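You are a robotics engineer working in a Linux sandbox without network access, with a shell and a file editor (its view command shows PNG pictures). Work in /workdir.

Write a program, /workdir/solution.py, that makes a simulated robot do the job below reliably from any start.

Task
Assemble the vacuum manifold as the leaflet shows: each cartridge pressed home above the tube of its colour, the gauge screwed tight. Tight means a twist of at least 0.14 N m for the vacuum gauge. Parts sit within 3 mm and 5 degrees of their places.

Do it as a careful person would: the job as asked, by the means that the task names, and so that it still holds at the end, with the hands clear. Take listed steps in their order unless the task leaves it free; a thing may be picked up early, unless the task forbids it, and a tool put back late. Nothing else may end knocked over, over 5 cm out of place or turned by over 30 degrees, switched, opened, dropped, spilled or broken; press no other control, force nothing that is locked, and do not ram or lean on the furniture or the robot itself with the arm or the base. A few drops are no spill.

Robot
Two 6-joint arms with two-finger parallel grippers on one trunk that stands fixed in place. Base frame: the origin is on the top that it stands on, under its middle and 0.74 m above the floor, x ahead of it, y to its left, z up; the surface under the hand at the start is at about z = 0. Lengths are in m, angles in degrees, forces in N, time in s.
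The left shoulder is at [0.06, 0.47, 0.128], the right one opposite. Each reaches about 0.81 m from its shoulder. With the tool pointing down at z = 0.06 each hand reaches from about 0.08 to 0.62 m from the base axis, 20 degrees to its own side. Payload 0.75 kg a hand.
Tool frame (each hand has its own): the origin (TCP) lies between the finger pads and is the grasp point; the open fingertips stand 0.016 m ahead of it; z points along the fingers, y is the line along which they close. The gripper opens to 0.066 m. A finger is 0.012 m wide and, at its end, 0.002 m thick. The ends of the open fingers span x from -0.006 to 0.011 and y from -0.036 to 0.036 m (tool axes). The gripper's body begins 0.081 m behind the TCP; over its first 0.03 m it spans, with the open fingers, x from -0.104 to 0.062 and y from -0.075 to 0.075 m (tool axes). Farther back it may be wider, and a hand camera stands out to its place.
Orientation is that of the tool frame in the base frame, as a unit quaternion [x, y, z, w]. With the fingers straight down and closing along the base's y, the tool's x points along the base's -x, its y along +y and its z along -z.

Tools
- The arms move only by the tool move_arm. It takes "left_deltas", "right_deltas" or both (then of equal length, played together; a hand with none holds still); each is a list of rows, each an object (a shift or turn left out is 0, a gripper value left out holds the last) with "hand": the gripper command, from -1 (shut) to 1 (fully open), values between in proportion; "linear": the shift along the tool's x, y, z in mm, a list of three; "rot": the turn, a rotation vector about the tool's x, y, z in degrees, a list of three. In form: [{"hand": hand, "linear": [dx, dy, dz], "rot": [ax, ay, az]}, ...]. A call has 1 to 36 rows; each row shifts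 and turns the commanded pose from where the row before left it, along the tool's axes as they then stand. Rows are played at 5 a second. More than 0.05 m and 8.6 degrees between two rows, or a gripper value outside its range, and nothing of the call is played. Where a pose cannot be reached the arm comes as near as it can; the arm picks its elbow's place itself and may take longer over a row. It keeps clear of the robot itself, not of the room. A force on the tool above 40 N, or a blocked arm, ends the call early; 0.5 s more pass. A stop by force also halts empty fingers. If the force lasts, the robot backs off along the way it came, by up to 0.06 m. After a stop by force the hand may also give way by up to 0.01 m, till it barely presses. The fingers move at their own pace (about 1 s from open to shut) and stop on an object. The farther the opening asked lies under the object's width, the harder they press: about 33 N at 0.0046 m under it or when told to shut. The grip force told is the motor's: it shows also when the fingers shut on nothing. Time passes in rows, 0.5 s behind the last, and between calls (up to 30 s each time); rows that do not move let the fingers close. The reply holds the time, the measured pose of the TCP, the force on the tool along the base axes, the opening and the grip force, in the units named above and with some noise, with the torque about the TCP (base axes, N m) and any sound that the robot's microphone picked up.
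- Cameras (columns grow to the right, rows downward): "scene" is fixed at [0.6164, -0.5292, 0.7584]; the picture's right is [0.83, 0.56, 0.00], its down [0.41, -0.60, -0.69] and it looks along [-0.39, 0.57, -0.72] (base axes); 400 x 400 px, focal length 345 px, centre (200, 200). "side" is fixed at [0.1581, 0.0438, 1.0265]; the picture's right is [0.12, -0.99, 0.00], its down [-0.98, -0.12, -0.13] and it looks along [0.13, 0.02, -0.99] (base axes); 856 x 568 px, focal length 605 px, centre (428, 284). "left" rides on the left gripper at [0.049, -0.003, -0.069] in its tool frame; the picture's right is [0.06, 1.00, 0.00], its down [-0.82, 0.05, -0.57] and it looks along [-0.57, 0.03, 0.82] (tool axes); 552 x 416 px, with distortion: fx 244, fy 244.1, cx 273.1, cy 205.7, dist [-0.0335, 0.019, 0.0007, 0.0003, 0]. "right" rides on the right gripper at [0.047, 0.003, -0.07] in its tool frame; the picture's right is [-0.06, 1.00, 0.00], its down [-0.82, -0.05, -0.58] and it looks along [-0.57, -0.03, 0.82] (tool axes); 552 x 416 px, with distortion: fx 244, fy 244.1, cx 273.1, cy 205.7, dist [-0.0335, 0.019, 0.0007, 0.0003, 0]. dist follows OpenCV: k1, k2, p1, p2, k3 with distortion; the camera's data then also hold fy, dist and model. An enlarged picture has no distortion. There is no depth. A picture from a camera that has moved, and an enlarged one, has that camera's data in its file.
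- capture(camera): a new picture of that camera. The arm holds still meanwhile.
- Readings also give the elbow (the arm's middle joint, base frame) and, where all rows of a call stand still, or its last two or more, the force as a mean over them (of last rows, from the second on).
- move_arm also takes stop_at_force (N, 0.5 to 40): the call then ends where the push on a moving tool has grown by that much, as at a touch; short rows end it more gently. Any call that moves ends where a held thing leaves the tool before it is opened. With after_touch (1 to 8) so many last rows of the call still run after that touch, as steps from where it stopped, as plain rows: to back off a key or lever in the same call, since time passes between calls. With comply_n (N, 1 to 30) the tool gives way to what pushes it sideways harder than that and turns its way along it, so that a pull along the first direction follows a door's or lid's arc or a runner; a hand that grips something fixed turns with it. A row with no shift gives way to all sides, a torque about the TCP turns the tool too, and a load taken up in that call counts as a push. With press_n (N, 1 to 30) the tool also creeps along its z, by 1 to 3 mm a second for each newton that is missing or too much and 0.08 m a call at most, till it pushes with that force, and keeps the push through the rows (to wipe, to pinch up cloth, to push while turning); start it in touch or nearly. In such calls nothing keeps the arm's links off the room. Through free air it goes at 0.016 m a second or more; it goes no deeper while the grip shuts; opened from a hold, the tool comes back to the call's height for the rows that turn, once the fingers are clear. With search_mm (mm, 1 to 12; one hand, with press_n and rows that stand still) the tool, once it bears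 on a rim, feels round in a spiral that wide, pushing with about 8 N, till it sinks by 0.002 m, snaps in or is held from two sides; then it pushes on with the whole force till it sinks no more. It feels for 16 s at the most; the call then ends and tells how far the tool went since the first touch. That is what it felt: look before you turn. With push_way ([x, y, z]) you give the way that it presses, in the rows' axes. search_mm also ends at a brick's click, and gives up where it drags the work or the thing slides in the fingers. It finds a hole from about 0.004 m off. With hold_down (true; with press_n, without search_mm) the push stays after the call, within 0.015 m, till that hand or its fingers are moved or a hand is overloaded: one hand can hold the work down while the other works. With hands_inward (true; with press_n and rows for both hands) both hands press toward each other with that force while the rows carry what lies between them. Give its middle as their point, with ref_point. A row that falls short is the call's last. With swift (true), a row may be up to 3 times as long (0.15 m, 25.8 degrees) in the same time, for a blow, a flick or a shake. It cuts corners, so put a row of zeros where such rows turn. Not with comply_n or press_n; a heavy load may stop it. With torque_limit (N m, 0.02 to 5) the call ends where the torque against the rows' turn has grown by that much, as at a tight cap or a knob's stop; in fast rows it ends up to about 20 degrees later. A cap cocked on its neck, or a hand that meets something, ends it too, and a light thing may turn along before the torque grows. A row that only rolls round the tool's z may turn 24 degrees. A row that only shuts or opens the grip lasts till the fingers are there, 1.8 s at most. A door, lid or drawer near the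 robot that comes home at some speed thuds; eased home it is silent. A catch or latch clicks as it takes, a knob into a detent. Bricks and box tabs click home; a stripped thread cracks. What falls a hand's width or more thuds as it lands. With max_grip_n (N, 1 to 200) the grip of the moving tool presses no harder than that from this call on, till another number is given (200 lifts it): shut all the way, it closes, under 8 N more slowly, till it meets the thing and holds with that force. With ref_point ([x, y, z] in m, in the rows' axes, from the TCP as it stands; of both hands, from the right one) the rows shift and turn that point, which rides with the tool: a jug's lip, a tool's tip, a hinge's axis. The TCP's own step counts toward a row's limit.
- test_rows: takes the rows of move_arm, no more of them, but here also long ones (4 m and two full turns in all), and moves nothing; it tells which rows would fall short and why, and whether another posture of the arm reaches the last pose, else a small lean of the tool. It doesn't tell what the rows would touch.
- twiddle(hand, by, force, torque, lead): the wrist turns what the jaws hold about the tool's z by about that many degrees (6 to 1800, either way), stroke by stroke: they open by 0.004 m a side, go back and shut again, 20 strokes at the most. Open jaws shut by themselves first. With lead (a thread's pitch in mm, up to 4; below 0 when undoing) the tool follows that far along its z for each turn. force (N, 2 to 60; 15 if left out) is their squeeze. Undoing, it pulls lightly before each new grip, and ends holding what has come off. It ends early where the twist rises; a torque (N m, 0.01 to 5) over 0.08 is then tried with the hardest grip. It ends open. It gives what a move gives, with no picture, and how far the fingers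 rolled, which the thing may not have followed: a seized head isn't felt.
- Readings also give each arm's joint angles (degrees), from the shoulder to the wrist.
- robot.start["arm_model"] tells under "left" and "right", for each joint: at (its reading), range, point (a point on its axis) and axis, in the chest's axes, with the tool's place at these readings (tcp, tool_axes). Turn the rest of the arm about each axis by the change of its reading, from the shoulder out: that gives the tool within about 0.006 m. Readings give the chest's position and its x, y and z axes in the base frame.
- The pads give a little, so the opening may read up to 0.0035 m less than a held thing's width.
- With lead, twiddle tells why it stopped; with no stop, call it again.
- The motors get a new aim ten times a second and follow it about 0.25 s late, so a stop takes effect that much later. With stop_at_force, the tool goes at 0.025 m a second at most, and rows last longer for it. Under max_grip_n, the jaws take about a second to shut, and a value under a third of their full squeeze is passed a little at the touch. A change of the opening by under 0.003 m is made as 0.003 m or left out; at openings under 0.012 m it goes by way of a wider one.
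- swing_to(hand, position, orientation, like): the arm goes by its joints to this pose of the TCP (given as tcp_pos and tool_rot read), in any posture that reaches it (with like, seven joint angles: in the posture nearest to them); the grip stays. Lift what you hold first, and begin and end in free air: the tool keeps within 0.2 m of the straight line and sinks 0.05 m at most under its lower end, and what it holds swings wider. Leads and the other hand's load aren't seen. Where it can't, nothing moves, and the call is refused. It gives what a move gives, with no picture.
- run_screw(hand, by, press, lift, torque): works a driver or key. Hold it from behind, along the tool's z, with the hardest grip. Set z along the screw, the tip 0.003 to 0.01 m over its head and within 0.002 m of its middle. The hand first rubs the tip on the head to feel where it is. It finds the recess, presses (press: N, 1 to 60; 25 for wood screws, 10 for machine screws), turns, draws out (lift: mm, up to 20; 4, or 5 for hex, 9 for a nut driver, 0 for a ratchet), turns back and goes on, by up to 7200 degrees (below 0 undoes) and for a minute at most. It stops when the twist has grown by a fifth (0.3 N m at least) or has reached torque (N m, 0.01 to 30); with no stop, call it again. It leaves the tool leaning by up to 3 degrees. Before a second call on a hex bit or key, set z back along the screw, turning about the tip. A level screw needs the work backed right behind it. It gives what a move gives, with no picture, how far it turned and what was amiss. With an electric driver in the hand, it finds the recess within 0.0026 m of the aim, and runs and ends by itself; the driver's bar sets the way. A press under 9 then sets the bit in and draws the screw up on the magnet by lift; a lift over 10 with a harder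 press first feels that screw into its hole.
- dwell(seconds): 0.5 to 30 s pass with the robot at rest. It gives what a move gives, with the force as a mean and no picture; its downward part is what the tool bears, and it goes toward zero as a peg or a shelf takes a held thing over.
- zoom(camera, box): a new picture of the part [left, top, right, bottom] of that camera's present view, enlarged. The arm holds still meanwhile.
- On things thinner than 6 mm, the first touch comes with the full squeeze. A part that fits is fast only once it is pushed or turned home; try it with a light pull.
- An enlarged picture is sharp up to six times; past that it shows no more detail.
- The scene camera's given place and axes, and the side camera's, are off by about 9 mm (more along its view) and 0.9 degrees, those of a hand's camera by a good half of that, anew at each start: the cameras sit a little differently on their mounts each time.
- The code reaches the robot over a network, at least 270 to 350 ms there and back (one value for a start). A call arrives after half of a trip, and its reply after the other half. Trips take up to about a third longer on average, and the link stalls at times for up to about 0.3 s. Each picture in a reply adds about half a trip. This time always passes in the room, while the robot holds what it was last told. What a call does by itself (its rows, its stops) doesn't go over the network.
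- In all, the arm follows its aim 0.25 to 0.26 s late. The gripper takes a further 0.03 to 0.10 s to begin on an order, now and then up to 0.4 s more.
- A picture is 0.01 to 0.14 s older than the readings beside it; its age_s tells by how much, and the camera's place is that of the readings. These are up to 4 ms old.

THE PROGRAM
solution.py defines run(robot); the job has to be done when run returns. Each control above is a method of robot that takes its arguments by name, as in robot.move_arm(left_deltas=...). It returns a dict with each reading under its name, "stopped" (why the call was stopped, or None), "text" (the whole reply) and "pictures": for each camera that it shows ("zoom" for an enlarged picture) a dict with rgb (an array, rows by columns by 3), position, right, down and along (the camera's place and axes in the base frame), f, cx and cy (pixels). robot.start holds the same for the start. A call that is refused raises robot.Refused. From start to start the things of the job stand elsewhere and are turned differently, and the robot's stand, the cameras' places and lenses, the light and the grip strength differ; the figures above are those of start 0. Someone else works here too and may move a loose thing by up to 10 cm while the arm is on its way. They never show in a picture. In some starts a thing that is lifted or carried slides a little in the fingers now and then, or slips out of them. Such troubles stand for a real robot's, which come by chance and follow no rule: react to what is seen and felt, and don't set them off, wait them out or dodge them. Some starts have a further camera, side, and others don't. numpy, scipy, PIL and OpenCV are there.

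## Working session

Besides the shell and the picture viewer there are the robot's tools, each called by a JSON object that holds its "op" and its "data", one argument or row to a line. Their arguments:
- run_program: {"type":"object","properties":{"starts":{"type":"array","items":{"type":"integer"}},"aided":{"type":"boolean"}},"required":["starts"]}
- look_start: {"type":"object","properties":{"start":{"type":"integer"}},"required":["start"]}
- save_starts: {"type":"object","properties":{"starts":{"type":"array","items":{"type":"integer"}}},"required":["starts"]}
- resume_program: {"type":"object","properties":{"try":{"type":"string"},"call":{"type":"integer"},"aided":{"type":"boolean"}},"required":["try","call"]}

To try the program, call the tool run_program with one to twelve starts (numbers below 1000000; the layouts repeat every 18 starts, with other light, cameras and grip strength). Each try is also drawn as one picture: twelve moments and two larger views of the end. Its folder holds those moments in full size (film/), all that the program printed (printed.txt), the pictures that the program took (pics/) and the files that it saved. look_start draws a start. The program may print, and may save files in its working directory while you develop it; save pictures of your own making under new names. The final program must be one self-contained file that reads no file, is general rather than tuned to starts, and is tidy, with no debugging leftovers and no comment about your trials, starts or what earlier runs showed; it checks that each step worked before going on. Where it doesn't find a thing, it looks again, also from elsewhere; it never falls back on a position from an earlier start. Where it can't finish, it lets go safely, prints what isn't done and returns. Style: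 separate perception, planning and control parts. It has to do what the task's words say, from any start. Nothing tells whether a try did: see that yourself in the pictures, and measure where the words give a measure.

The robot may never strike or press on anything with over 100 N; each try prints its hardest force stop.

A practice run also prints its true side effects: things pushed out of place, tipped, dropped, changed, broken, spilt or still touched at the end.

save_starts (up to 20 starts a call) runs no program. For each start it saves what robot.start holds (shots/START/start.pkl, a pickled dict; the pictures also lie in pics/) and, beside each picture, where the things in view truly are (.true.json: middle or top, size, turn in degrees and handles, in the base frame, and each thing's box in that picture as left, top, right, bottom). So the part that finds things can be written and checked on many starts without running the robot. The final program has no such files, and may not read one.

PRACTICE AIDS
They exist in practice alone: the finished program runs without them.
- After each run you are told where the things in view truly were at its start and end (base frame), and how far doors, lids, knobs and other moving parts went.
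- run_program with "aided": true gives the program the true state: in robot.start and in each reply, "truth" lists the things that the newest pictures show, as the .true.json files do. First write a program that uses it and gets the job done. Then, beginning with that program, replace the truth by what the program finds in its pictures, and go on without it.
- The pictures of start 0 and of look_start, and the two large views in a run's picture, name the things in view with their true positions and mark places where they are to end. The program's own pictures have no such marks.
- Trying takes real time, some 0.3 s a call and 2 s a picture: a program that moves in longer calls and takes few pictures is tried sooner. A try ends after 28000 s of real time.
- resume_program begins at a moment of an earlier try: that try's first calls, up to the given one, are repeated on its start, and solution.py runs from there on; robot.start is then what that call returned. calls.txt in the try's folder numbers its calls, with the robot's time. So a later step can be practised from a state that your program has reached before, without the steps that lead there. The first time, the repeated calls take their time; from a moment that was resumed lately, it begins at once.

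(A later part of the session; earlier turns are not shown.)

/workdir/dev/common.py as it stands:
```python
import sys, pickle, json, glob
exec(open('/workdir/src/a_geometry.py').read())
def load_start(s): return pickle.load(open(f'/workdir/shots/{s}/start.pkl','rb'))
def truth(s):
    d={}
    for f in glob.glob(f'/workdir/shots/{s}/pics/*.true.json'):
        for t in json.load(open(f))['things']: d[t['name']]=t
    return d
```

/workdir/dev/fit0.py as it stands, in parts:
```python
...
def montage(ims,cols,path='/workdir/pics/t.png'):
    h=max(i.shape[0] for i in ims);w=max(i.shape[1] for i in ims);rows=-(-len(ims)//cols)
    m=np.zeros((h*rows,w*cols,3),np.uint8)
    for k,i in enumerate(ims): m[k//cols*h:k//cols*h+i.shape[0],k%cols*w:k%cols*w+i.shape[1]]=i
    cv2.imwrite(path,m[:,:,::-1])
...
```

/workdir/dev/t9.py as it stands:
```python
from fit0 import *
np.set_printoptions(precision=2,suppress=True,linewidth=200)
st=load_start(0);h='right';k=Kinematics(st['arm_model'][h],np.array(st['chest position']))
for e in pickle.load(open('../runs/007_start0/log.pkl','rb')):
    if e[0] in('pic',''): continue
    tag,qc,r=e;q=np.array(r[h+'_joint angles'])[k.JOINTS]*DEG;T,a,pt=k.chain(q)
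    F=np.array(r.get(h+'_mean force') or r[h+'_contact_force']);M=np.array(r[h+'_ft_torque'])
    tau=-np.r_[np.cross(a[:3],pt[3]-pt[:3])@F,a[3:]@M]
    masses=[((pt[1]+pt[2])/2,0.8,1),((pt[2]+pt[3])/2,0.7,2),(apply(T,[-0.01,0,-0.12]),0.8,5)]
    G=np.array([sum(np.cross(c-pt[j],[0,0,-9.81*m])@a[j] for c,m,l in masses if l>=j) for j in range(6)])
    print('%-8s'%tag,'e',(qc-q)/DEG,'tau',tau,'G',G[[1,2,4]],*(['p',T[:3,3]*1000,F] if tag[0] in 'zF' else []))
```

View /workdir/pics/t.png

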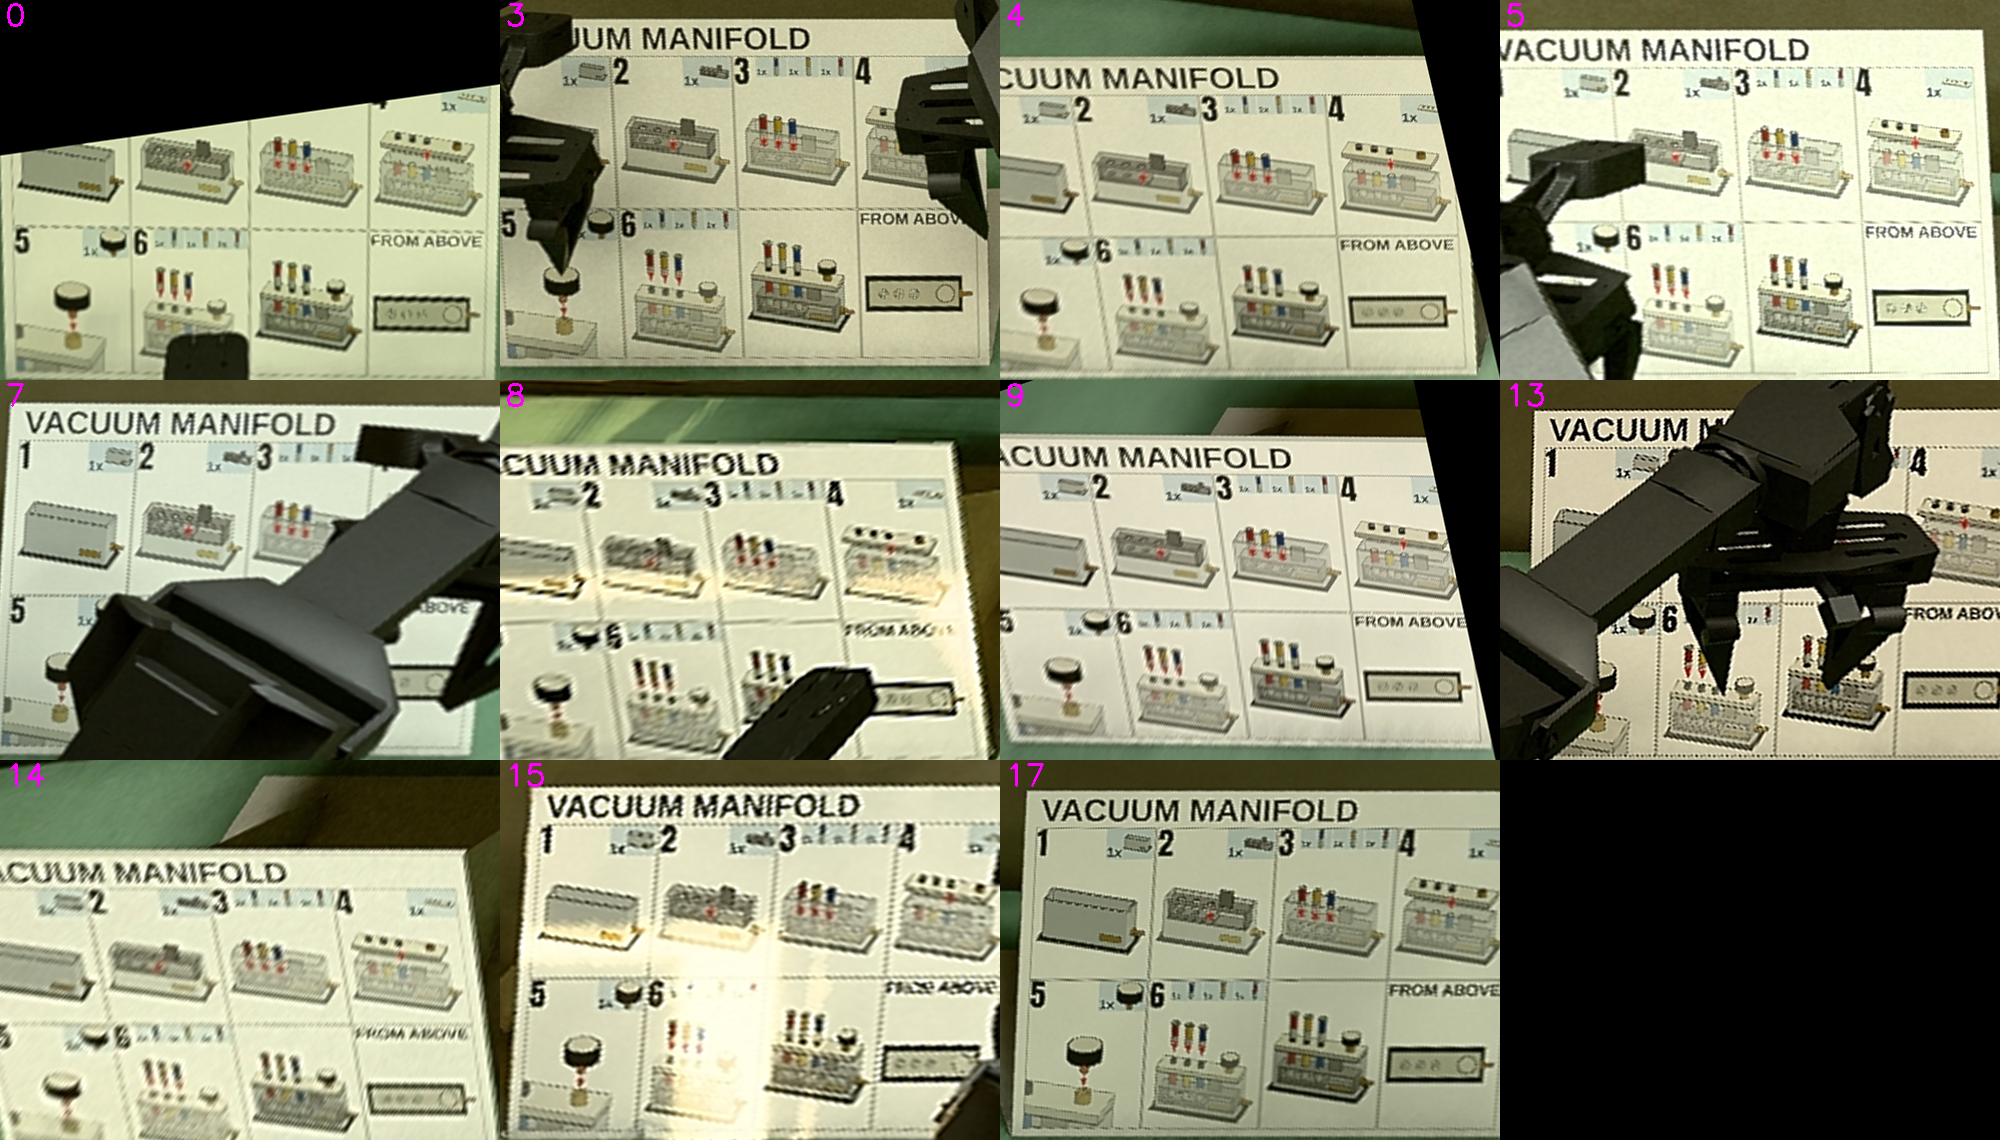

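View /workdir/runs/002_start1/pics/001_zoom.png

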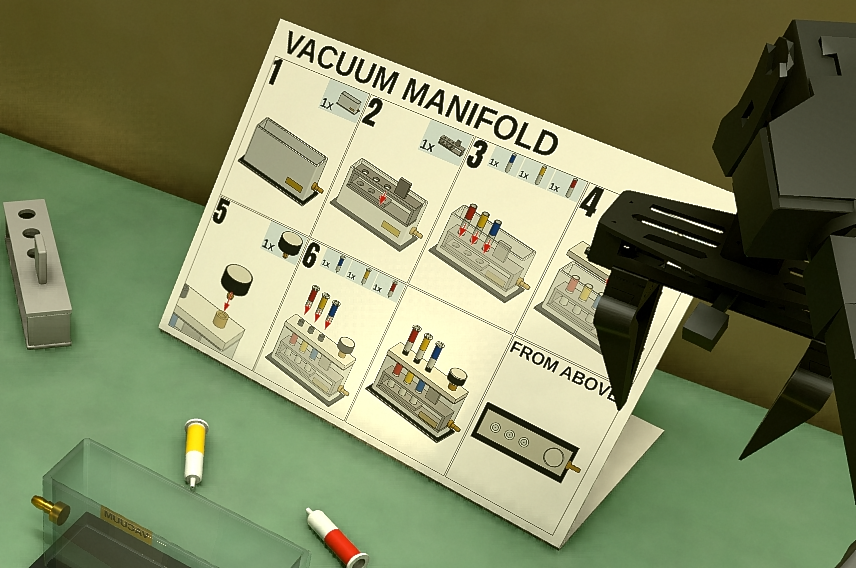

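```bash
cd /workdir/dev; python3 t9.py; cat exp_stiff.py | sed -n 1,80p
```

```text
arrive   e [-0.33 -0.19  0.1  -0.2  -0.01 -0.43] tau [-0.19 -1.4   1.17 -0.11 -0.18 -0.01] G [3.07 3.42 0.06]
loop+1   e [ 0.07 -0.19  0.1   0.    0.39  0.17] tau [-0.01 -1.61  0.61  0.09  0.22  0.  ] G [2.85 3.4  0.04]
loop-1   e [ 0.07  0.91 -1.   -0.5   0.09  0.27] tau [-0.12  0.96 -1.18 -0.11 -0.23  0.  ] G [3.18 3.45 0.09]
loop+1   e [ 0.27 -0.29  0.   -0.1   0.69  0.37] tau [ 0.14 -1.61  0.83  0.07  0.26 -0.  ] G [2.86 3.4  0.04]
loop-1   e [-0.03  0.51 -0.5  -0.3  -0.21 -0.13] tau [-0.1   1.02 -1.05 -0.1  -0.25 -0.06] G [3.22 3.45 0.08]
loopb+1  e [ 0.17  0.01  0.   -0.3   0.79  0.07] tau [ 0.13 -0.85  0.69  0.14  0.21  0.03] G [3.19 3.42 0.06]
loopb-1  e [-0.03 -0.29  0.1  -0.1   0.09  0.27] tau [-0.01 -1.3   1.32  0.09 -0.23  0.07] G [2.94 3.44 0.08]
arrive   e [-0.02 -0.42  1.13  0.4  -0.81 -0.09] tau [ 0.1   1.49  0.07 -0.09 -0.18 -0.01] G [7.78 3.42 0.08]
loop+1   e [-0.12 -1.72  0.93  0.6  -0.11 -0.09] tau [-0.   -3.32  0.26  0.08 -0.01 -0.02] G [7.71 3.4  0.05]
loop-1   e [-0.02 -0.72  1.83  0.3  -1.41  0.01] tau [ 0.08  1.56 -0.24 -0.08 -0.29 -0.  ] G [7.94 3.44 0.1 ]
loop+1   e [-0.12 -1.92  1.43  0.5  -0.51  0.11] tau [-0.03 -3.36  0.08  0.05  0.03 -0.05] G [7.72 3.4  0.05]
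loop-1   e [-0.12 -0.72  1.63  0.3  -1.51 -0.29] tau [ 0.05  1.74 -0.51 -0.12 -0.14 -0.03] G [7.94 3.44 0.09]
loopb+1  e [-0.02 -1.32  1.63  0.4  -0.71  0.01] tau [ 0.12 -1.31 -0.07  0.1   0.26  0.01] G [7.91 3.4  0.06]
loopb-1  e [-0.22 -2.12  1.63  0.4  -0.81  0.01] tau [-0.16 -2.71  0.55  0.09 -0.25 -0.02] G [7.8  3.43 0.08]
arrive   e [ 0.01 -1.84  0.75  1.   -0.6  -0.41] tau [ 0.26 -2.91  1.1  -0.06 -0.25 -0.05] G [7.84 3.87 0.55]
loop+1   e [ 0.01 -1.74  0.35  1.    0.2  -0.31] tau [-0.14 -3.3   0.6   0.1   0.24  0.12] G [7.67 3.86 0.54]
loop-1   e [-0.09  0.06 -0.45  0.5  -0.2  -0.51] tau [ 0.1   1.88 -0.99 -0.05 -0.1  -0.06] G [7.87 3.9  0.56]
loop+1   e [-0.09 -1.94  0.95  1.   -0.3  -0.11] tau [-0.01 -3.47  0.58 -0.01  0.25  0.01] G [7.69 3.87 0.54]
loop-1   e [-0.19 -0.04 -0.05  0.9  -0.7  -0.81] tau [ 0.12  1.9  -0.88 -0.03 -0.24 -0.03] G [7.88 3.9  0.56]
loopb+1  e [-0.19 -0.64  0.45  1.3   0.   -0.91] tau [ 0.01 -0.54  0.74 -0.07  0.08 -0.07] G [7.87 3.88 0.55]
loopb-1  e [-0.09 -1.84  1.05  0.9  -0.7  -0.61] tau [-0.07 -2.93  0.88  0.1  -0.11  0.08] G [7.74 3.89 0.56]
arrive   e [-0.37 -1.03  0.5   1.14  0.62 -0.9 ] tau [-0.39 -2.37  1.03  0.09  0.22  0.07] G [5.22 3.58 0.17]
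loop+1   e [ 0.03 -0.93  0.3   0.34  0.32  0.3 ] tau [-0.16 -2.2   1.11  0.11  0.26  0.11] G [5.   3.57 0.14]
loop-1   e [-0.07  0.07 -0.3   0.34  0.02 -0.1 ] tau [ 0.1   1.22 -1.22 -0.09 -0.16 -0.08] G [5.31 3.6  0.19]
loop+1   e [ 0.03 -0.93  0.3   0.14  0.62  0.4 ] tau [-0.22 -2.15  1.14  0.08  0.25  0.07] G [5.   3.57 0.14]
loop-1   e [-0.07  0.37 -0.5   0.44  0.02  0.  ] tau [ 0.15  1.28 -1.23 -0.1  -0.22 -0.09] G [5.29 3.6  0.19]
loopb+1  e [-0.07 -0.23 -0.   -0.16  0.52  0.7 ] tau [-0.14 -0.57  0.85  0.08  0.15  0.07] G [5.28 3.58 0.16]
loopb-1  e [-0.17 -0.93  0.2   0.24  0.22  0.4 ] tau [ 0.16 -2.11  1.12  0.08 -0.22  0.07] G [5.07 3.59 0.16]
arrive   e [ 0.02  0.35 -0.45  0.27  0.35  0.09] tau [-0.06  0.81 -1.46 -0.06  0.25 -0.02] G [5.23 3.48 0.11]
loop+1   e [-0.28 -0.85  0.35  0.87  0.25 -0.51] tau [ 0.11 -2.52  0.74  0.1   0.26  0.05] G [5.12 3.45 0.09]
loop-1   e [-0.08  0.35 -0.25  0.17 -0.45 -0.21] tau [ 0.08  1.29 -1.1  -0.11 -0.26 -0.04] G [5.43 3.49 0.13]
loop+1   e [-0.18 -0.85  0.35  0.67  0.25  0.09] tau [ 0.02 -2.29  0.65  0.12  0.24  0.03] G [5.12 3.45 0.09]
loop-1   e [-0.18  0.45 -0.55  0.27 -0.25 -0.11] tau [-0.03  1.31 -1.11 -0.1  -0.24  0.  ] G [5.42 3.49 0.13]
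loopb+1  e [ 0.02 -0.15  0.15  0.57  0.35 -0.21] tau [ 0.03 -0.04 -0.21  0.06  0.25  0.03] G [5.4  3.46 0.1 ]
loopb-1  e [-0.18 -0.85  0.55  0.37 -0.05  0.29] tau [ 0.11 -2.03  1.25  0.09 -0.25  0.07] G [5.21 3.49 0.12]
arrive   e [-0.24 -0.07  0.02 -0.2   0.34  0.21] tau [-0.08 -0.9   1.23 -0.07 -0.25 -0.02] G [1.7  3.26 0.08]
loop+1   e [-0.44  0.03 -0.08  0.3   0.84 -0.49] tau [ 0.15 -1.28  0.86  0.11  0.19  0.04] G [1.49 3.25 0.06]
loop-1   e [-0.24  0.33 -0.88 -0.1   0.44 -0.49] tau [-0.06  0.8  -1.13 -0.07 -0.27 -0.07] G [1.86 3.27 0.1 ]
loop+1   e [ 0.16 -0.17  0.32  0.3   0.64  0.11] tau [ 0.06 -1.22  0.82  0.11  0.19  0.06] G [1.51 3.25 0.06]
loop-1   e [-0.14  0.33 -0.58 -0.4   0.04 -0.09] tau [-0.03  0.75 -1.14 -0.09 -0.28 -0.05] G [1.87 3.27 0.1 ]
loopb+1  e [-0.24 -0.07  0.02  0.1   0.84 -0.49] tau [ 0.1  -1.05  0.66 -0.02  0.25  0.02] G [1.84 3.25 0.07]
loopb-1  e [-0.74 -0.37  0.22  0.2   0.34 -0.19] tau [-0.02 -0.81  1.39  0.12 -0.2   0.08] G [1.6  3.27 0.1 ]
above    e [-0.13 -0.02  0.62  0.6  -0.1  -0.01] tau [-0.05  1.65  1.37 -0.01 -0.23  0.  ] G [7.02 3.22 0.08]
z30      e [-0.13 -0.03  0.73  0.6  -0.09 -0.01] tau [ 0.01  1.58  1.23 -0.03 -0.24  0.01] G [7.05 3.19 0.09] p [161.6    3.44  33.23] [0.4  1.76 3.68]
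z22      e [-0.13 -0.07  0.74  0.6  -0.07 -0.11] tau [-0.05  1.63  1.28 -0.   -0.23  0.  ] G [7.07 3.16 0.09] p [161.61   3.6   24.95] [0.31 1.98 3.79]
z14      e [-0.13  0.02  0.61  0.6  -0.23 -0.11] tau [-0.05  2.09  1.36  0.   -0.13  0.05] G [7.08 3.12 0.08] p [161.38   2.55  17.06] [0.12 1.08 4.53]
z8       e [-0.13  0.66  0.83  0.6  -0.89 -0.11] tau [-0.36  8.31  4.25  0.01 -0.38  0.02] G [7.07 3.13 0.09] p [161.44   2.86  17.43] [-1.18 -2.01 16.85]
F4       e [-0.13  1.08  1.01  0.64 -0.78 -0.21] tau [-0.19  9.89  4.45  0.01  0.13  0.01] G [7.07 3.12 0.09] p [161.39   2.63  16.96] [-1.62 -5.77 19.46]
F8       e [-0.13  1.49  1.28  0.68 -0.76 -0.21] tau [-0.2  11.9   6.47  0.   -0.42 -0.03] G [7.07 3.12 0.09] p [161.39   2.63  16.96] [-0.62 -0.97 24.54]
F12      e [-0.13  2.01  1.56  0.62 -0.65 -0.21] tau [-0.23 13.17  5.7   0.01  0.11 -0.  ] G [7.07 3.13 0.09] p [161.19   3.23  17.81] [-2.37 -8.97 25.65]
F16      e [-0.13  2.33  1.83  0.65 -0.74 -0.21] tau [-0.03 14.26  5.84 -0.06  0.19 -0.  ] G [7.07 3.12 0.09] p [161.08   2.7   16.96] [ -2.49 -11.5   27.46]
F20      e [-0.13  2.75  2.21  0.69 -0.83 -0.21] tau [-0.15 16.84  7.46 -0.07  0.18 -0.03] G [7.07 3.13 0.09] p [161.13   2.92  17.43] [ -2.54 -10.55  32.96]
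F25      e [-0.23  3.27  2.55  0.54 -0.71 -0.11] tau [ 0.17  0.3   0.83 -0.11 -0.27 -0.06] G [7.08 3.13 0.09] p [159.77   3.56  17.43] [1.1 3.5 1.3]
F10      e [-0.23  2.1   2.22  0.7  -0.86 -0.11] tau [-0.13 -3.   -1.04  0.03 -0.16  0.01] G [7.09 3.17 0.1 ] p [161.59   7.7   24.18] [ 0.48  3.57 -5.5 ]
F0       e [-0.23  2.06  2.23  0.6  -0.79 -0.21] tau [-0.1  -2.67 -0.78  0.07 -0.25  0.03] G [7.07 3.23 0.12] p [162.81  13.56  36.23] [ 0.64  4.09 -4.61]
above    e [-0.25  3.99  1.99  3.09 -0.15 -2.4 ] tau [-0.2   1.38  1.28  0.07 -0.23  0.07] G [5.35 3.17 0.5 ]
z30      e [-0.25  4.08  1.88  4.09 -0.12 -3.41] tau [-0.16  1.45  1.29  0.09 -0.24  0.09] G [5.4 3.1 0.5] p [162.37  16.34  76.14] [-0.14  1.46  4.44]
z22      e [-0.15  4.12  1.85  6.74 -0.22 -5.96] tau [ 0.21  1.39  1.28 -0.09 -0.2  -0.09] G [5.45 3.05 0.5 ] p [163.35  16.48  67.9 ] [0.91 1.44 4.27]
z14      e [ -0.05   4.     1.98  16.69  -0.17 -16.03] tau [ 0.14  1.34  1.04  0.08 -0.15  0.08] G [5.51 2.99 0.5 ] p [164.76  17.55  59.45] [0.55 0.72 3.94]
z8       e [ -0.05   3.89   2.02  54.62   0.01 -53.96] tau [ 0.21  1.48  0.98 -0.09 -0.27 -0.09] G [5.55 2.94 0.5 ] p [165.14  18.06  52.6 ] [0.64 0.21 4.2 ]
F4       e [ -0.35   3.93   2.18  48.22   0.29 -47.96] tau [0.08 0.96 0.63 0.02 0.26 0.02] G [5.56 2.91 0.48] p [161.23  15.64  46.47] [0.27 0.14 2.73]
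F8       e [ -0.55   3.96   2.34  40.01   0.56 -39.76] tau [0.31 0.88 0.57 0.08 0.27 0.08] G [5.56 2.88 0.45] p [157.59  13.22  40.58] [ 0.9  -0.01  2.51]
F12      e [ -0.65   4.09   2.41  32.01   0.74 -32.16] tau [0.25 0.73 0.61 0.11 0.23 0.11] G [5.55 2.85 0.41] p [154.06  10.2   35.03] [0.84 0.55 2.16]
F16      e [ -0.75   4.02   2.47  26.41   1.02 -26.26] tau [ 0.42  0.46  0.44 -0.07  0.1  -0.07] G [5.55 2.8  0.38] p [150.59   7.1   28.2 ] [1.31 0.46 1.4 ]
F20      e [ -0.75   4.05   2.43  17.6    0.9  -17.36] tau [ 0.21  0.76  0.45 -0.1  -0.   -0.1 ] G [5.54 2.76 0.31] p [146.08   3.42  21.66] [ 0.59 -0.08  2.15]
F25      e [-0.25  4.59  2.79  9.    1.19 -8.76] tau [0.27 1.89 1.74 0.1  0.23 0.1 ] G [5.54 2.75 0.25] p [146.47   2.56  21.18] [1.28 2.39 5.71]
F10      e [ -0.35   2.97   1.43  24.31   0.4  -23.86] tau [-0.33 -1.17 -0.21 -0.07 -0.25 -0.07] G [5.55 2.76 0.36] p [154.59   3.99  23.29] [-0.54  2.02 -3.06]
F0       e [ -0.25   2.59   1.62  34.02  -0.29 -33.36] tau [-0.86 -1.72 -0.84 -0.1   0.02 -0.1 ] G [5.58 2.86 0.43] p [161.26  13.94  38.37] [-2.21  1.17 -4.71]
import pickle
np.set_printoptions(precision=2,suppress=True,linewidth=170)
def run(robot):
    st=robot.start; h='right'; log=[]
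    k=Kinematics(st['arm_model'][h],np.array(st['chest position']))
    Q=lambda r:np.array(r[h+'_joint angles'])[k.JOINTS]*DEG
    S=[Q(st)]
    def go(q,tag='',n=None,**kw):
        q0=S[0]
        n=n or int(max(np.abs(q-q0).max()/(3*DEG),2))+1
        Ts=[k.forward(q0+(q-q0)*(0.5-0.5*np.cos(np.pi*i/n))) for i in range(n+1)]
        rows=[]
        for A,B in zip(Ts,Ts[1:]):
            d=twist_of(inverse(A)@B); m=int(max(np.linalg.norm(d[:3])/0.045,np.linalg.norm(d[3:])/(8*DEG)))+1
            P=[between(A,B,j/m) for j in range(m+1)]
            for a,b in zip(P,P[1:]):
                d=twist_of(inverse(a)@b)
                rows.append({'linear':(d[:3]/MM).tolist(),'rot':(d[3:]/DEG).tolist()})
        rows+= [{},{},{}]
        for i in range(0,len(rows),36):
            r=robot.move_arm(**{h+'_deltas':rows[i:i+36]},**kw)
            if r['stopped']: print('STOP',r['stopped'])
        S[0]=q
        log.append((tag,q,{a:b for a,b in r.items() if a!='pictures'}))
        if 0: print(tag,'e',(q-Q(r))/DEG,'p',np.array(r[h+'_tcp_pos'])*1000,'F',r.get(h+'_mean force'),r[h+'_ft_torque'])
        return r
    robot.move_arm(right_deltas=[{'hand':-1}])
    robot.swing_to(hand='left',position=[0.28,0.52,0.3],orientation=[0,1,0,0])
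    for T in (tool_down([0.28,-0.3,0.2],np.pi),tool_down([0.26,0.02,0.17],-1.95),tool_down([0.3,0.15,0.19],-1.95,-55*DEG),tool_down([0.25,0.0,0.19],-1.6,-55*DEG),tool_down([0.25,-0.1,0.19],-1.2,-10*DEG),tool_down([0.2,-0.33,0.12],-2.2,0)):
        q=k.solve(T,S[0]); print(q/DEG); go(q,'arrive')
        for s in (1,-1,1,-1):
            go(q+s*2*DEG*np.array([1,-1,1,1,1,1]),'loop%+d'%s)
        for s in (1,-1): go(q+s*1.5*DEG*np.array([1,1,-1,-1,1,-1]),'loopb%+d'%s)
        go(q)
    K=np.array([43,265,227,10,37,10.])
    for lean in (0,40):
        T=tool_down([0.16,-0.0,0.25],-1.77,-lean*DEG); go(k.solve(T,S[0]))
        T=tool_down([0.16,-0.0,0.04],-1.77,-lean*DEG); q=k.solve(T,S[0]); go(q,'above')
        for z in (30,22,14,8):
            T[2,3]=z*MM; q=k.solve(T,S[0]); r=go(q,'z%d'%z)
        qm=Q(r); J=k.jacobian(qm)
        for F in (4,8,12,16,20,25,10,0):
            r=go(q+J.T@np.array([0,0,-F,0,0,0])/K,'F%d'%F,n=5)
            if F in (4,20): log.append(('pic',robot.capture(camera='right')['pictures']['right']))
        T[2,3]=0.25; go(k.solve(T,S[0]))
    pickle.dump(log,open('log.pkl','wb'))
```

```bash
cd /workdir/dev; cat > t11.py <<'E'
from fit0 import *
d=pickle.load(open('../runs/005_start0/calib.pkl','rb'))
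L=d['log']; print([(e['hand'],e['name'],e['zoom']['rgb'].shape) for e in L])
montage([e['zoom']['rgb'] for e in L if 'tank' in e['name']][:12],4)
montage([e['zoom']['rgb'] for e in L if 'tank' not in e['name']][3:15],4,'/workdir/pics/t2.png')
E
python3 t11.py
```

```text
[('left', 'collection rack', (417, 552, 3)), ('left', 'collection rack', (417, 552, 3)), ('left', 'collection rack', (417, 552, 3)), ('left', 'collection rack', (417, 552, 3)), ('left', 'collection rack', (417, 552, 3)), ('left', 'collection rack', (417, 552, 3)), ('left', 'collection rack', (417, 552, 3)), ('left', 'collection rack', (417, 552, 3)), ('left', 'manifold tank', (417, 552, 3)), ('left', 'manifold tank', (417, 552, 3)), ('left', 'manifold tank', (417, 552, 3)), ('left', 'manifold tank', (417, 552, 3)), ('left', 'manifold tank', (417, 552, 3)), ('left', 'manifold tank', (417, 552, 3)), ('left', 'manifold tank', (417, 552, 3)), ('left', 'manifold tank', (417, 552, 3)), ('left', 'yellow cartridge', (417, 552, 3)), ('left', 'yellow cartridge', (417, 552, 3)), ('left', 'yellow cartridge', (417, 552, 3)), ('right', 'manifold tank', (417, 552, 3)), ('right', 'manifold tank', (417, 552, 3)), ('right', 'manifold tank', (417, 552, 3)), ('right', 'manifold tank', (417, 552, 3)), ('right', 'manifold tank', (417, 552, 3)), ('right', 'manifold tank', (417, 552, 3)), ('right', 'manifold tank', (417, 552, 3)), ('right', 'manifold tank', (417, 552, 3)), ('right', 'red cartridge', (417, 552, 3)), ('right', 'red cartridge', (417, 552, 3)), ('right', 'red cartridge', (417, 552, 3)), ('right', 'vacuum gauge', (417, 552, 3)), ('right', 'vacuum gauge', (417, 552, 3)), ('right', 'vacuum gauge', (417, 552, 3))]
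```

View /workdir/pics/t.png

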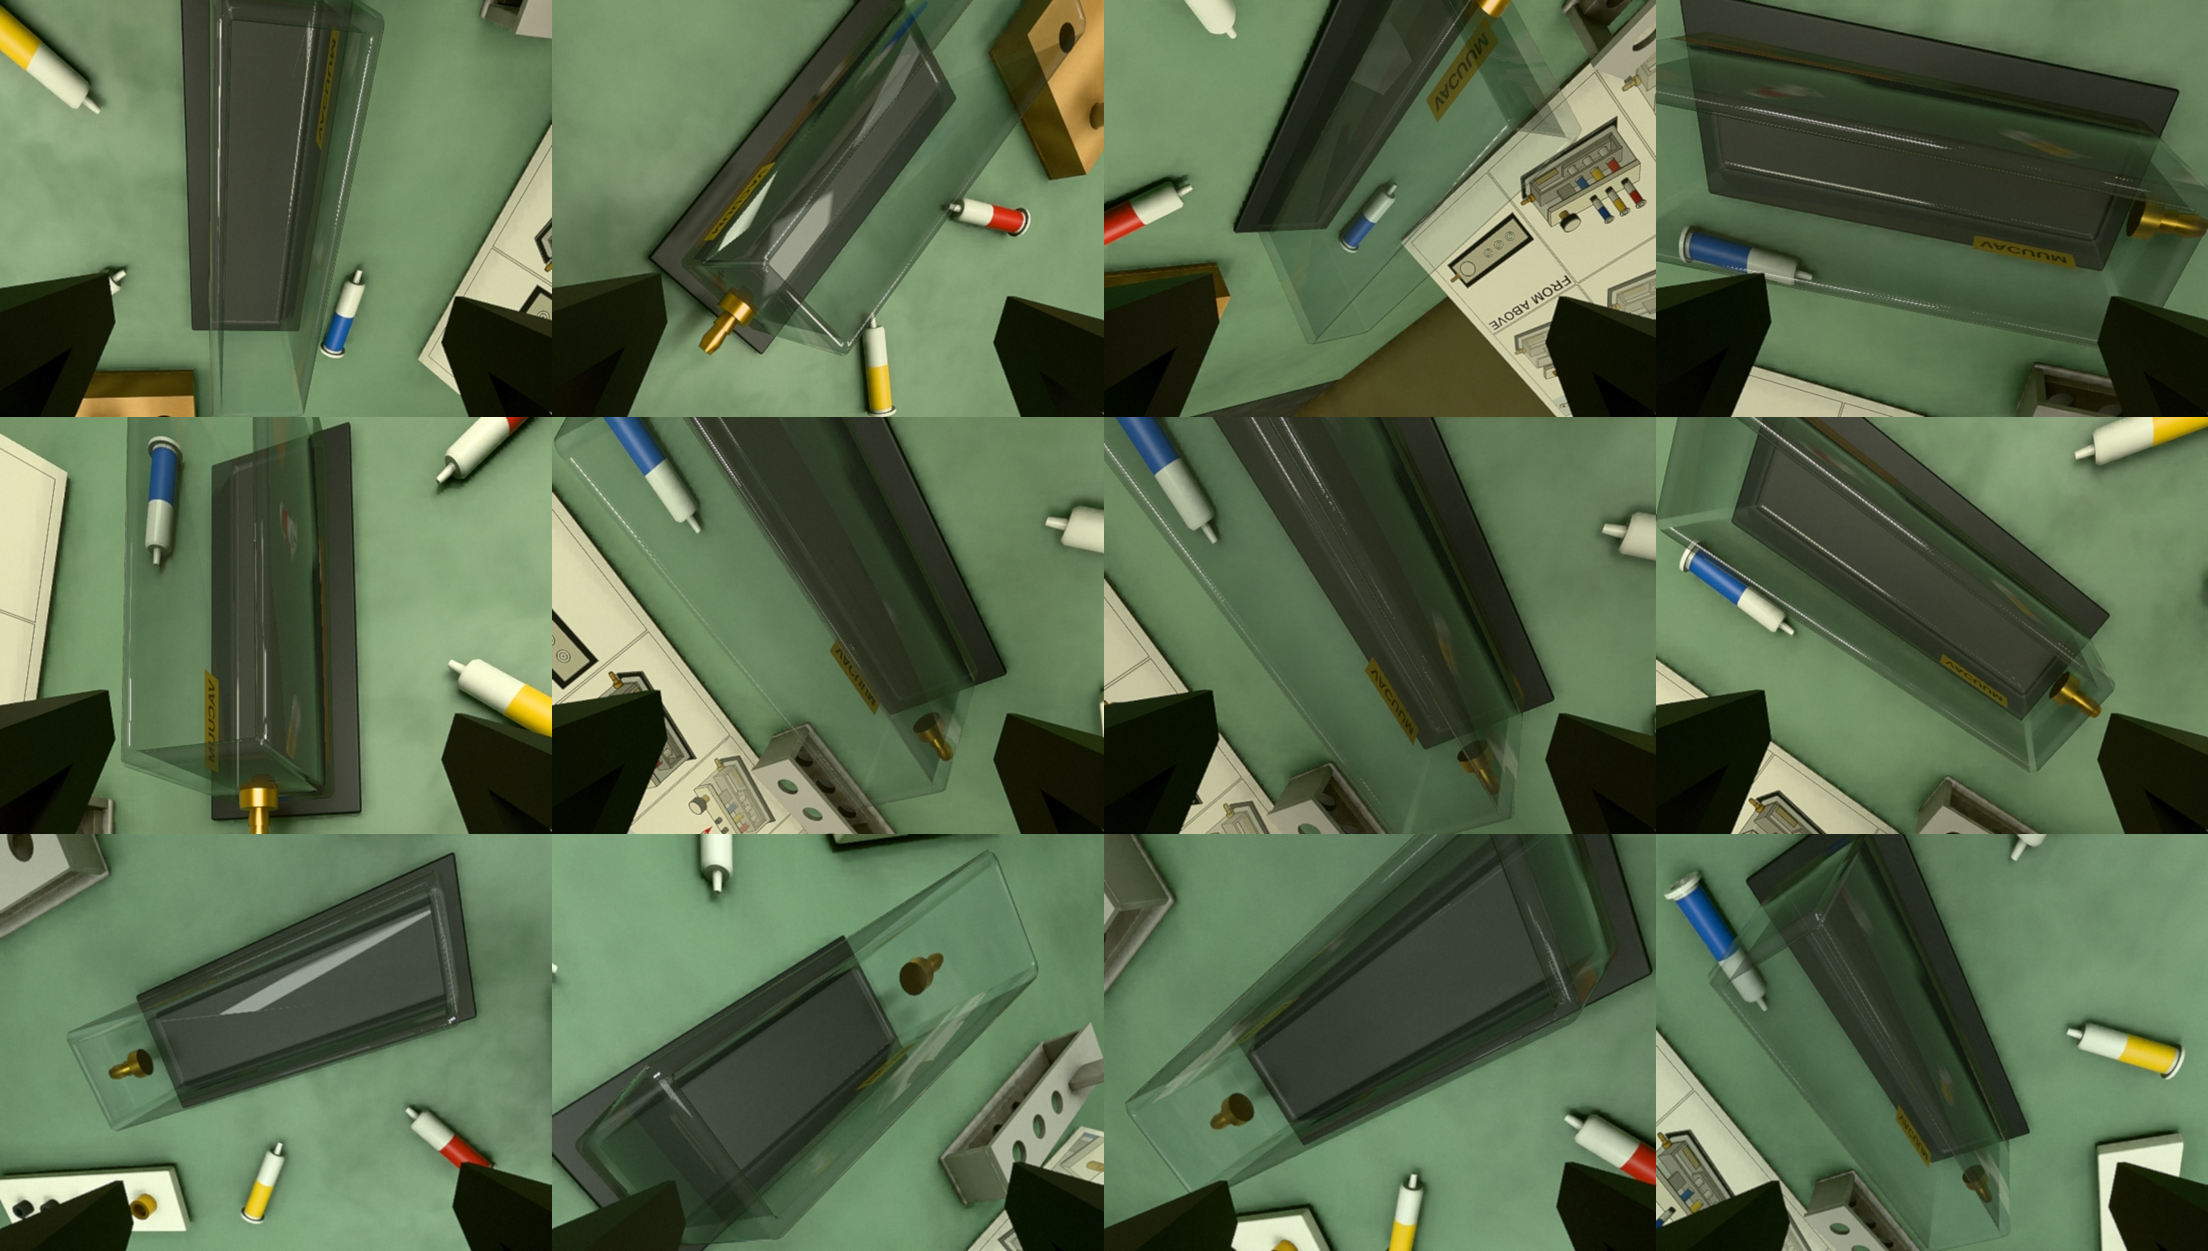

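View /workdir/pics/t2.png

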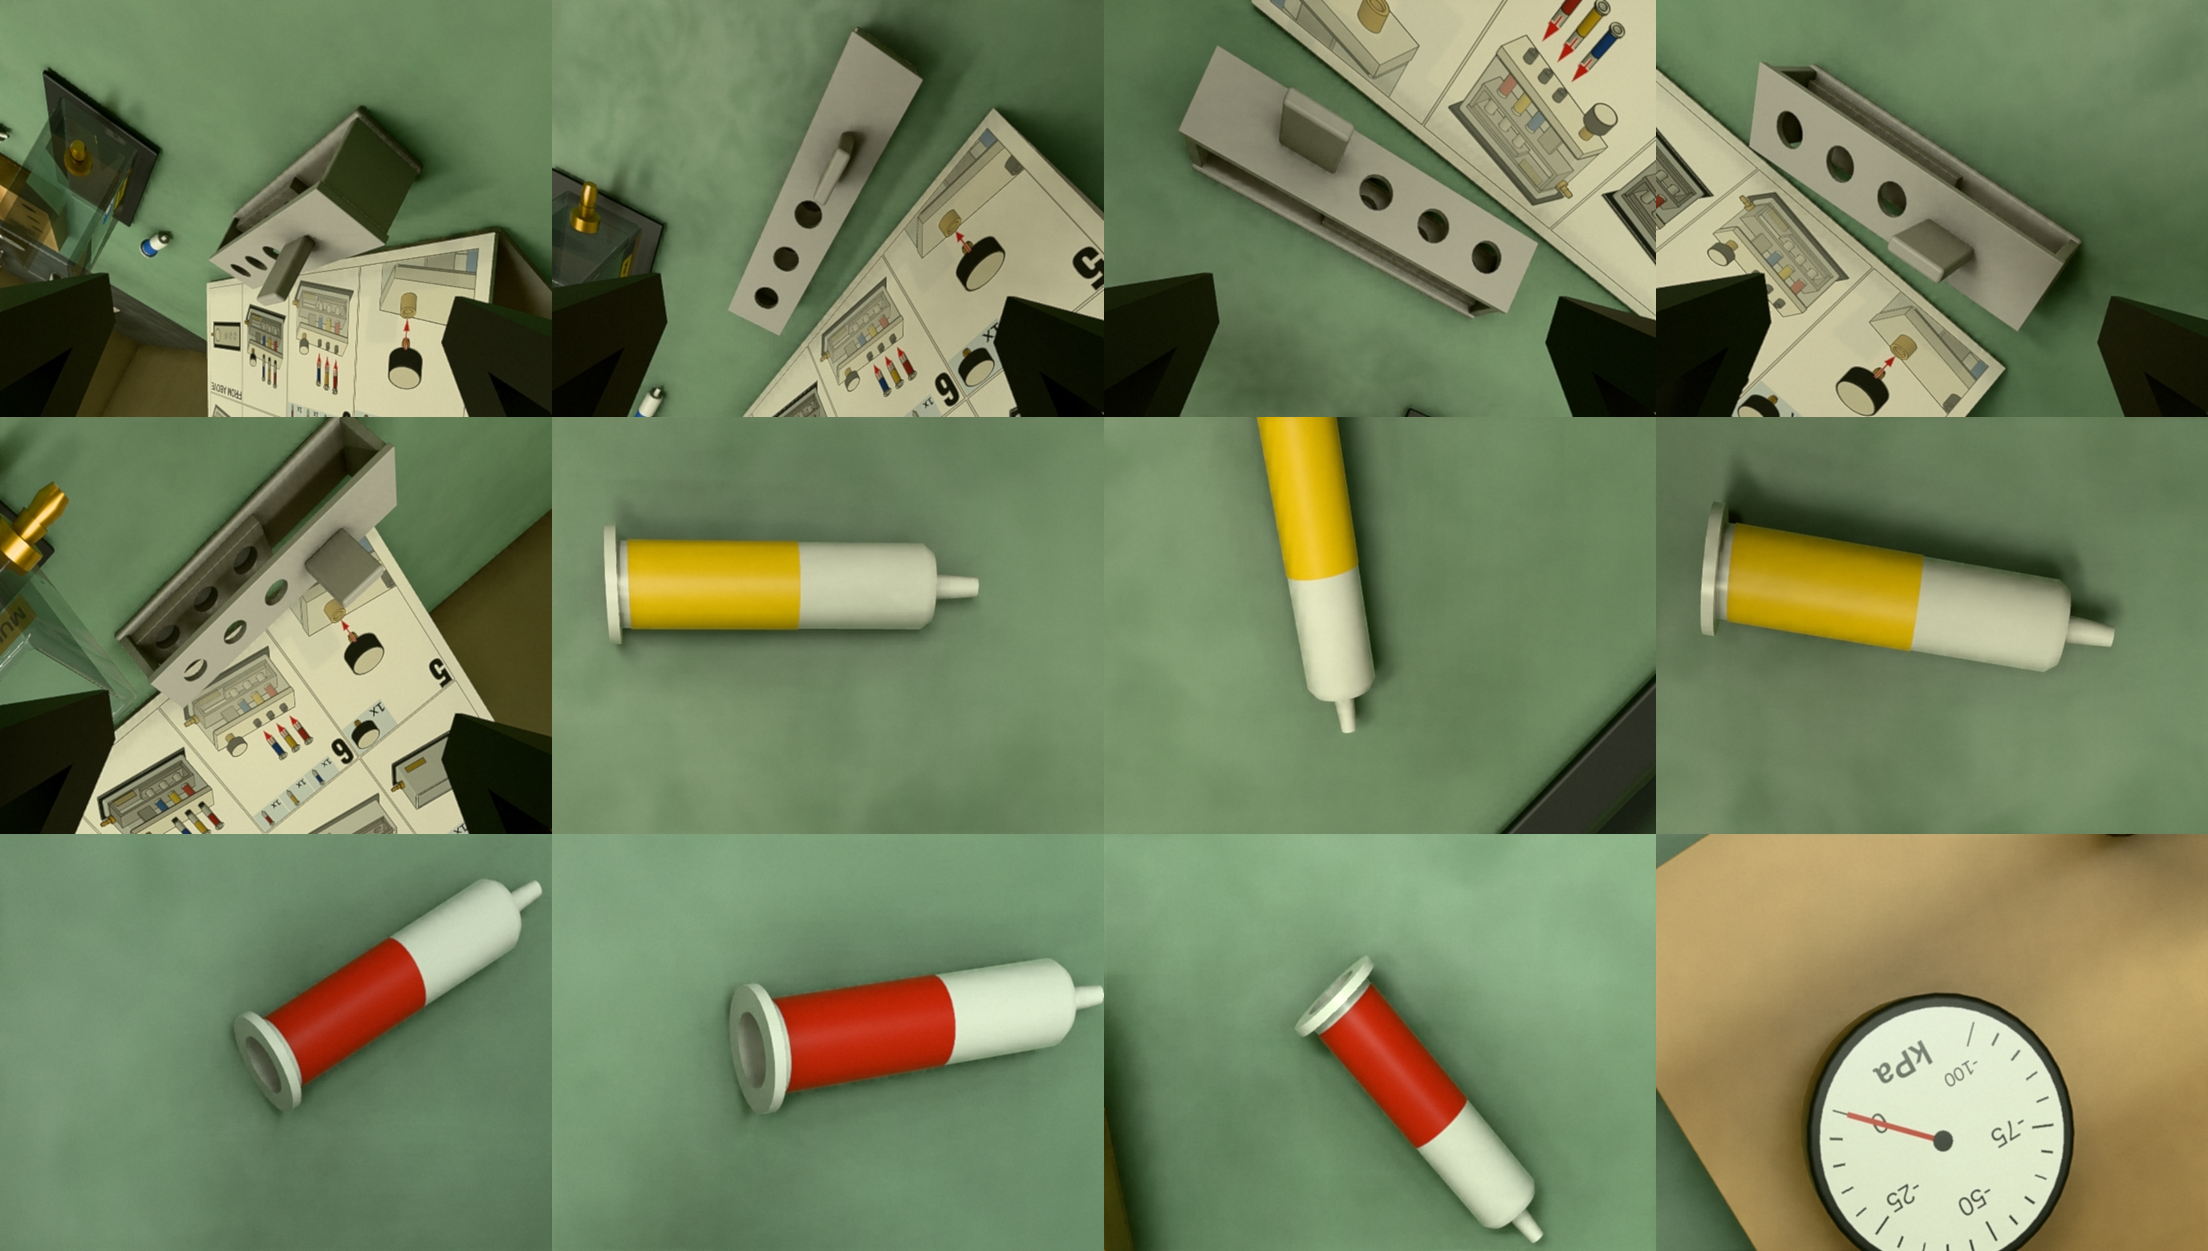

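```bash
cd /workdir/dev; cat > t12.py <<'E'
from fit0 import *
d=pickle.load(open('../runs/004_start0/calib.pkl','rb'))
L=d['log'] if isinstance(d,dict) else d[0]
print(type(d), [ (e['hand'],e.get('name')) for e in L], L[0].keys())
R=[e['zoom']['rgb'] for e in L if e['hand']=='right']; Lf=[e['zoom']['rgb'] for e in L if e['hand']=='left']
d5=pickle.load(open('../runs/005_start0/calib.pkl','rb'))
montage(R[:7]+Lf[:3]+[e['zoom']['rgb'] for e in d5['log'][-2:]],4)
print({k:(v if k!='rgb' else v.shape) for k,v in L[0]['zoom'].items()})
print({k:(v if k!='rgb' else v.shape) for k,v in load_start(0)['pictures']['left'].items()})
E
python3 t12.py
```

```text
<class 'dict'> [('left', 'manifold lid'), ('left', 'manifold lid'), ('left', 'manifold lid'), ('left', 'manifold lid'), ('left', 'manifold lid'), ('left', 'manifold lid'), ('left', 'manifold lid'), ('left', 'manifold lid'), ('left', 'manifold lid'), ('right', 'cartridge stand'), ('right', 'cartridge stand'), ('right', 'cartridge stand'), ('right', 'cartridge stand'), ('right', 'cartridge stand'), ('right', 'cartridge stand'), ('right', 'cartridge stand'), ('right', 'cartridge stand'), ('right', 'cartridge stand')] dict_keys(['hand', 'name', 'qcmd', 'reading', 'pic', 'zoom'])
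{'position': array([0.2106, 0.2531, 0.3201]), 'right': array([-0.0904,  0.9958,  0.0153]), 'down': array([0.8229, 0.0661, 0.5644]), 'along': array([ 0.561 ,  0.0636, -0.8253]), 'f': 480.4, 'cx': 270.4, 'cy': 412.1, 'age_s': 0.021, 'rgb': (417, 552, 3)}
{'position': array([0.2868, 0.11  , 0.3143]), 'right': array([-0.0539,  0.9984,  0.0133]), 'down': array([0.8223, 0.0368, 0.5678]), 'along': array([ 0.5665,  0.0416, -0.8231]), 'f': 244.0, 'cx': 273.1, 'cy': 205.7, 'fy': 244.1, 'dist': array([-0.0335,  0.019 ,  0.0007,  0.0003,  0.    ]), 'model': 'radial', 'age_s': 0.038, 'rgb': (416, 552, 3)}
```

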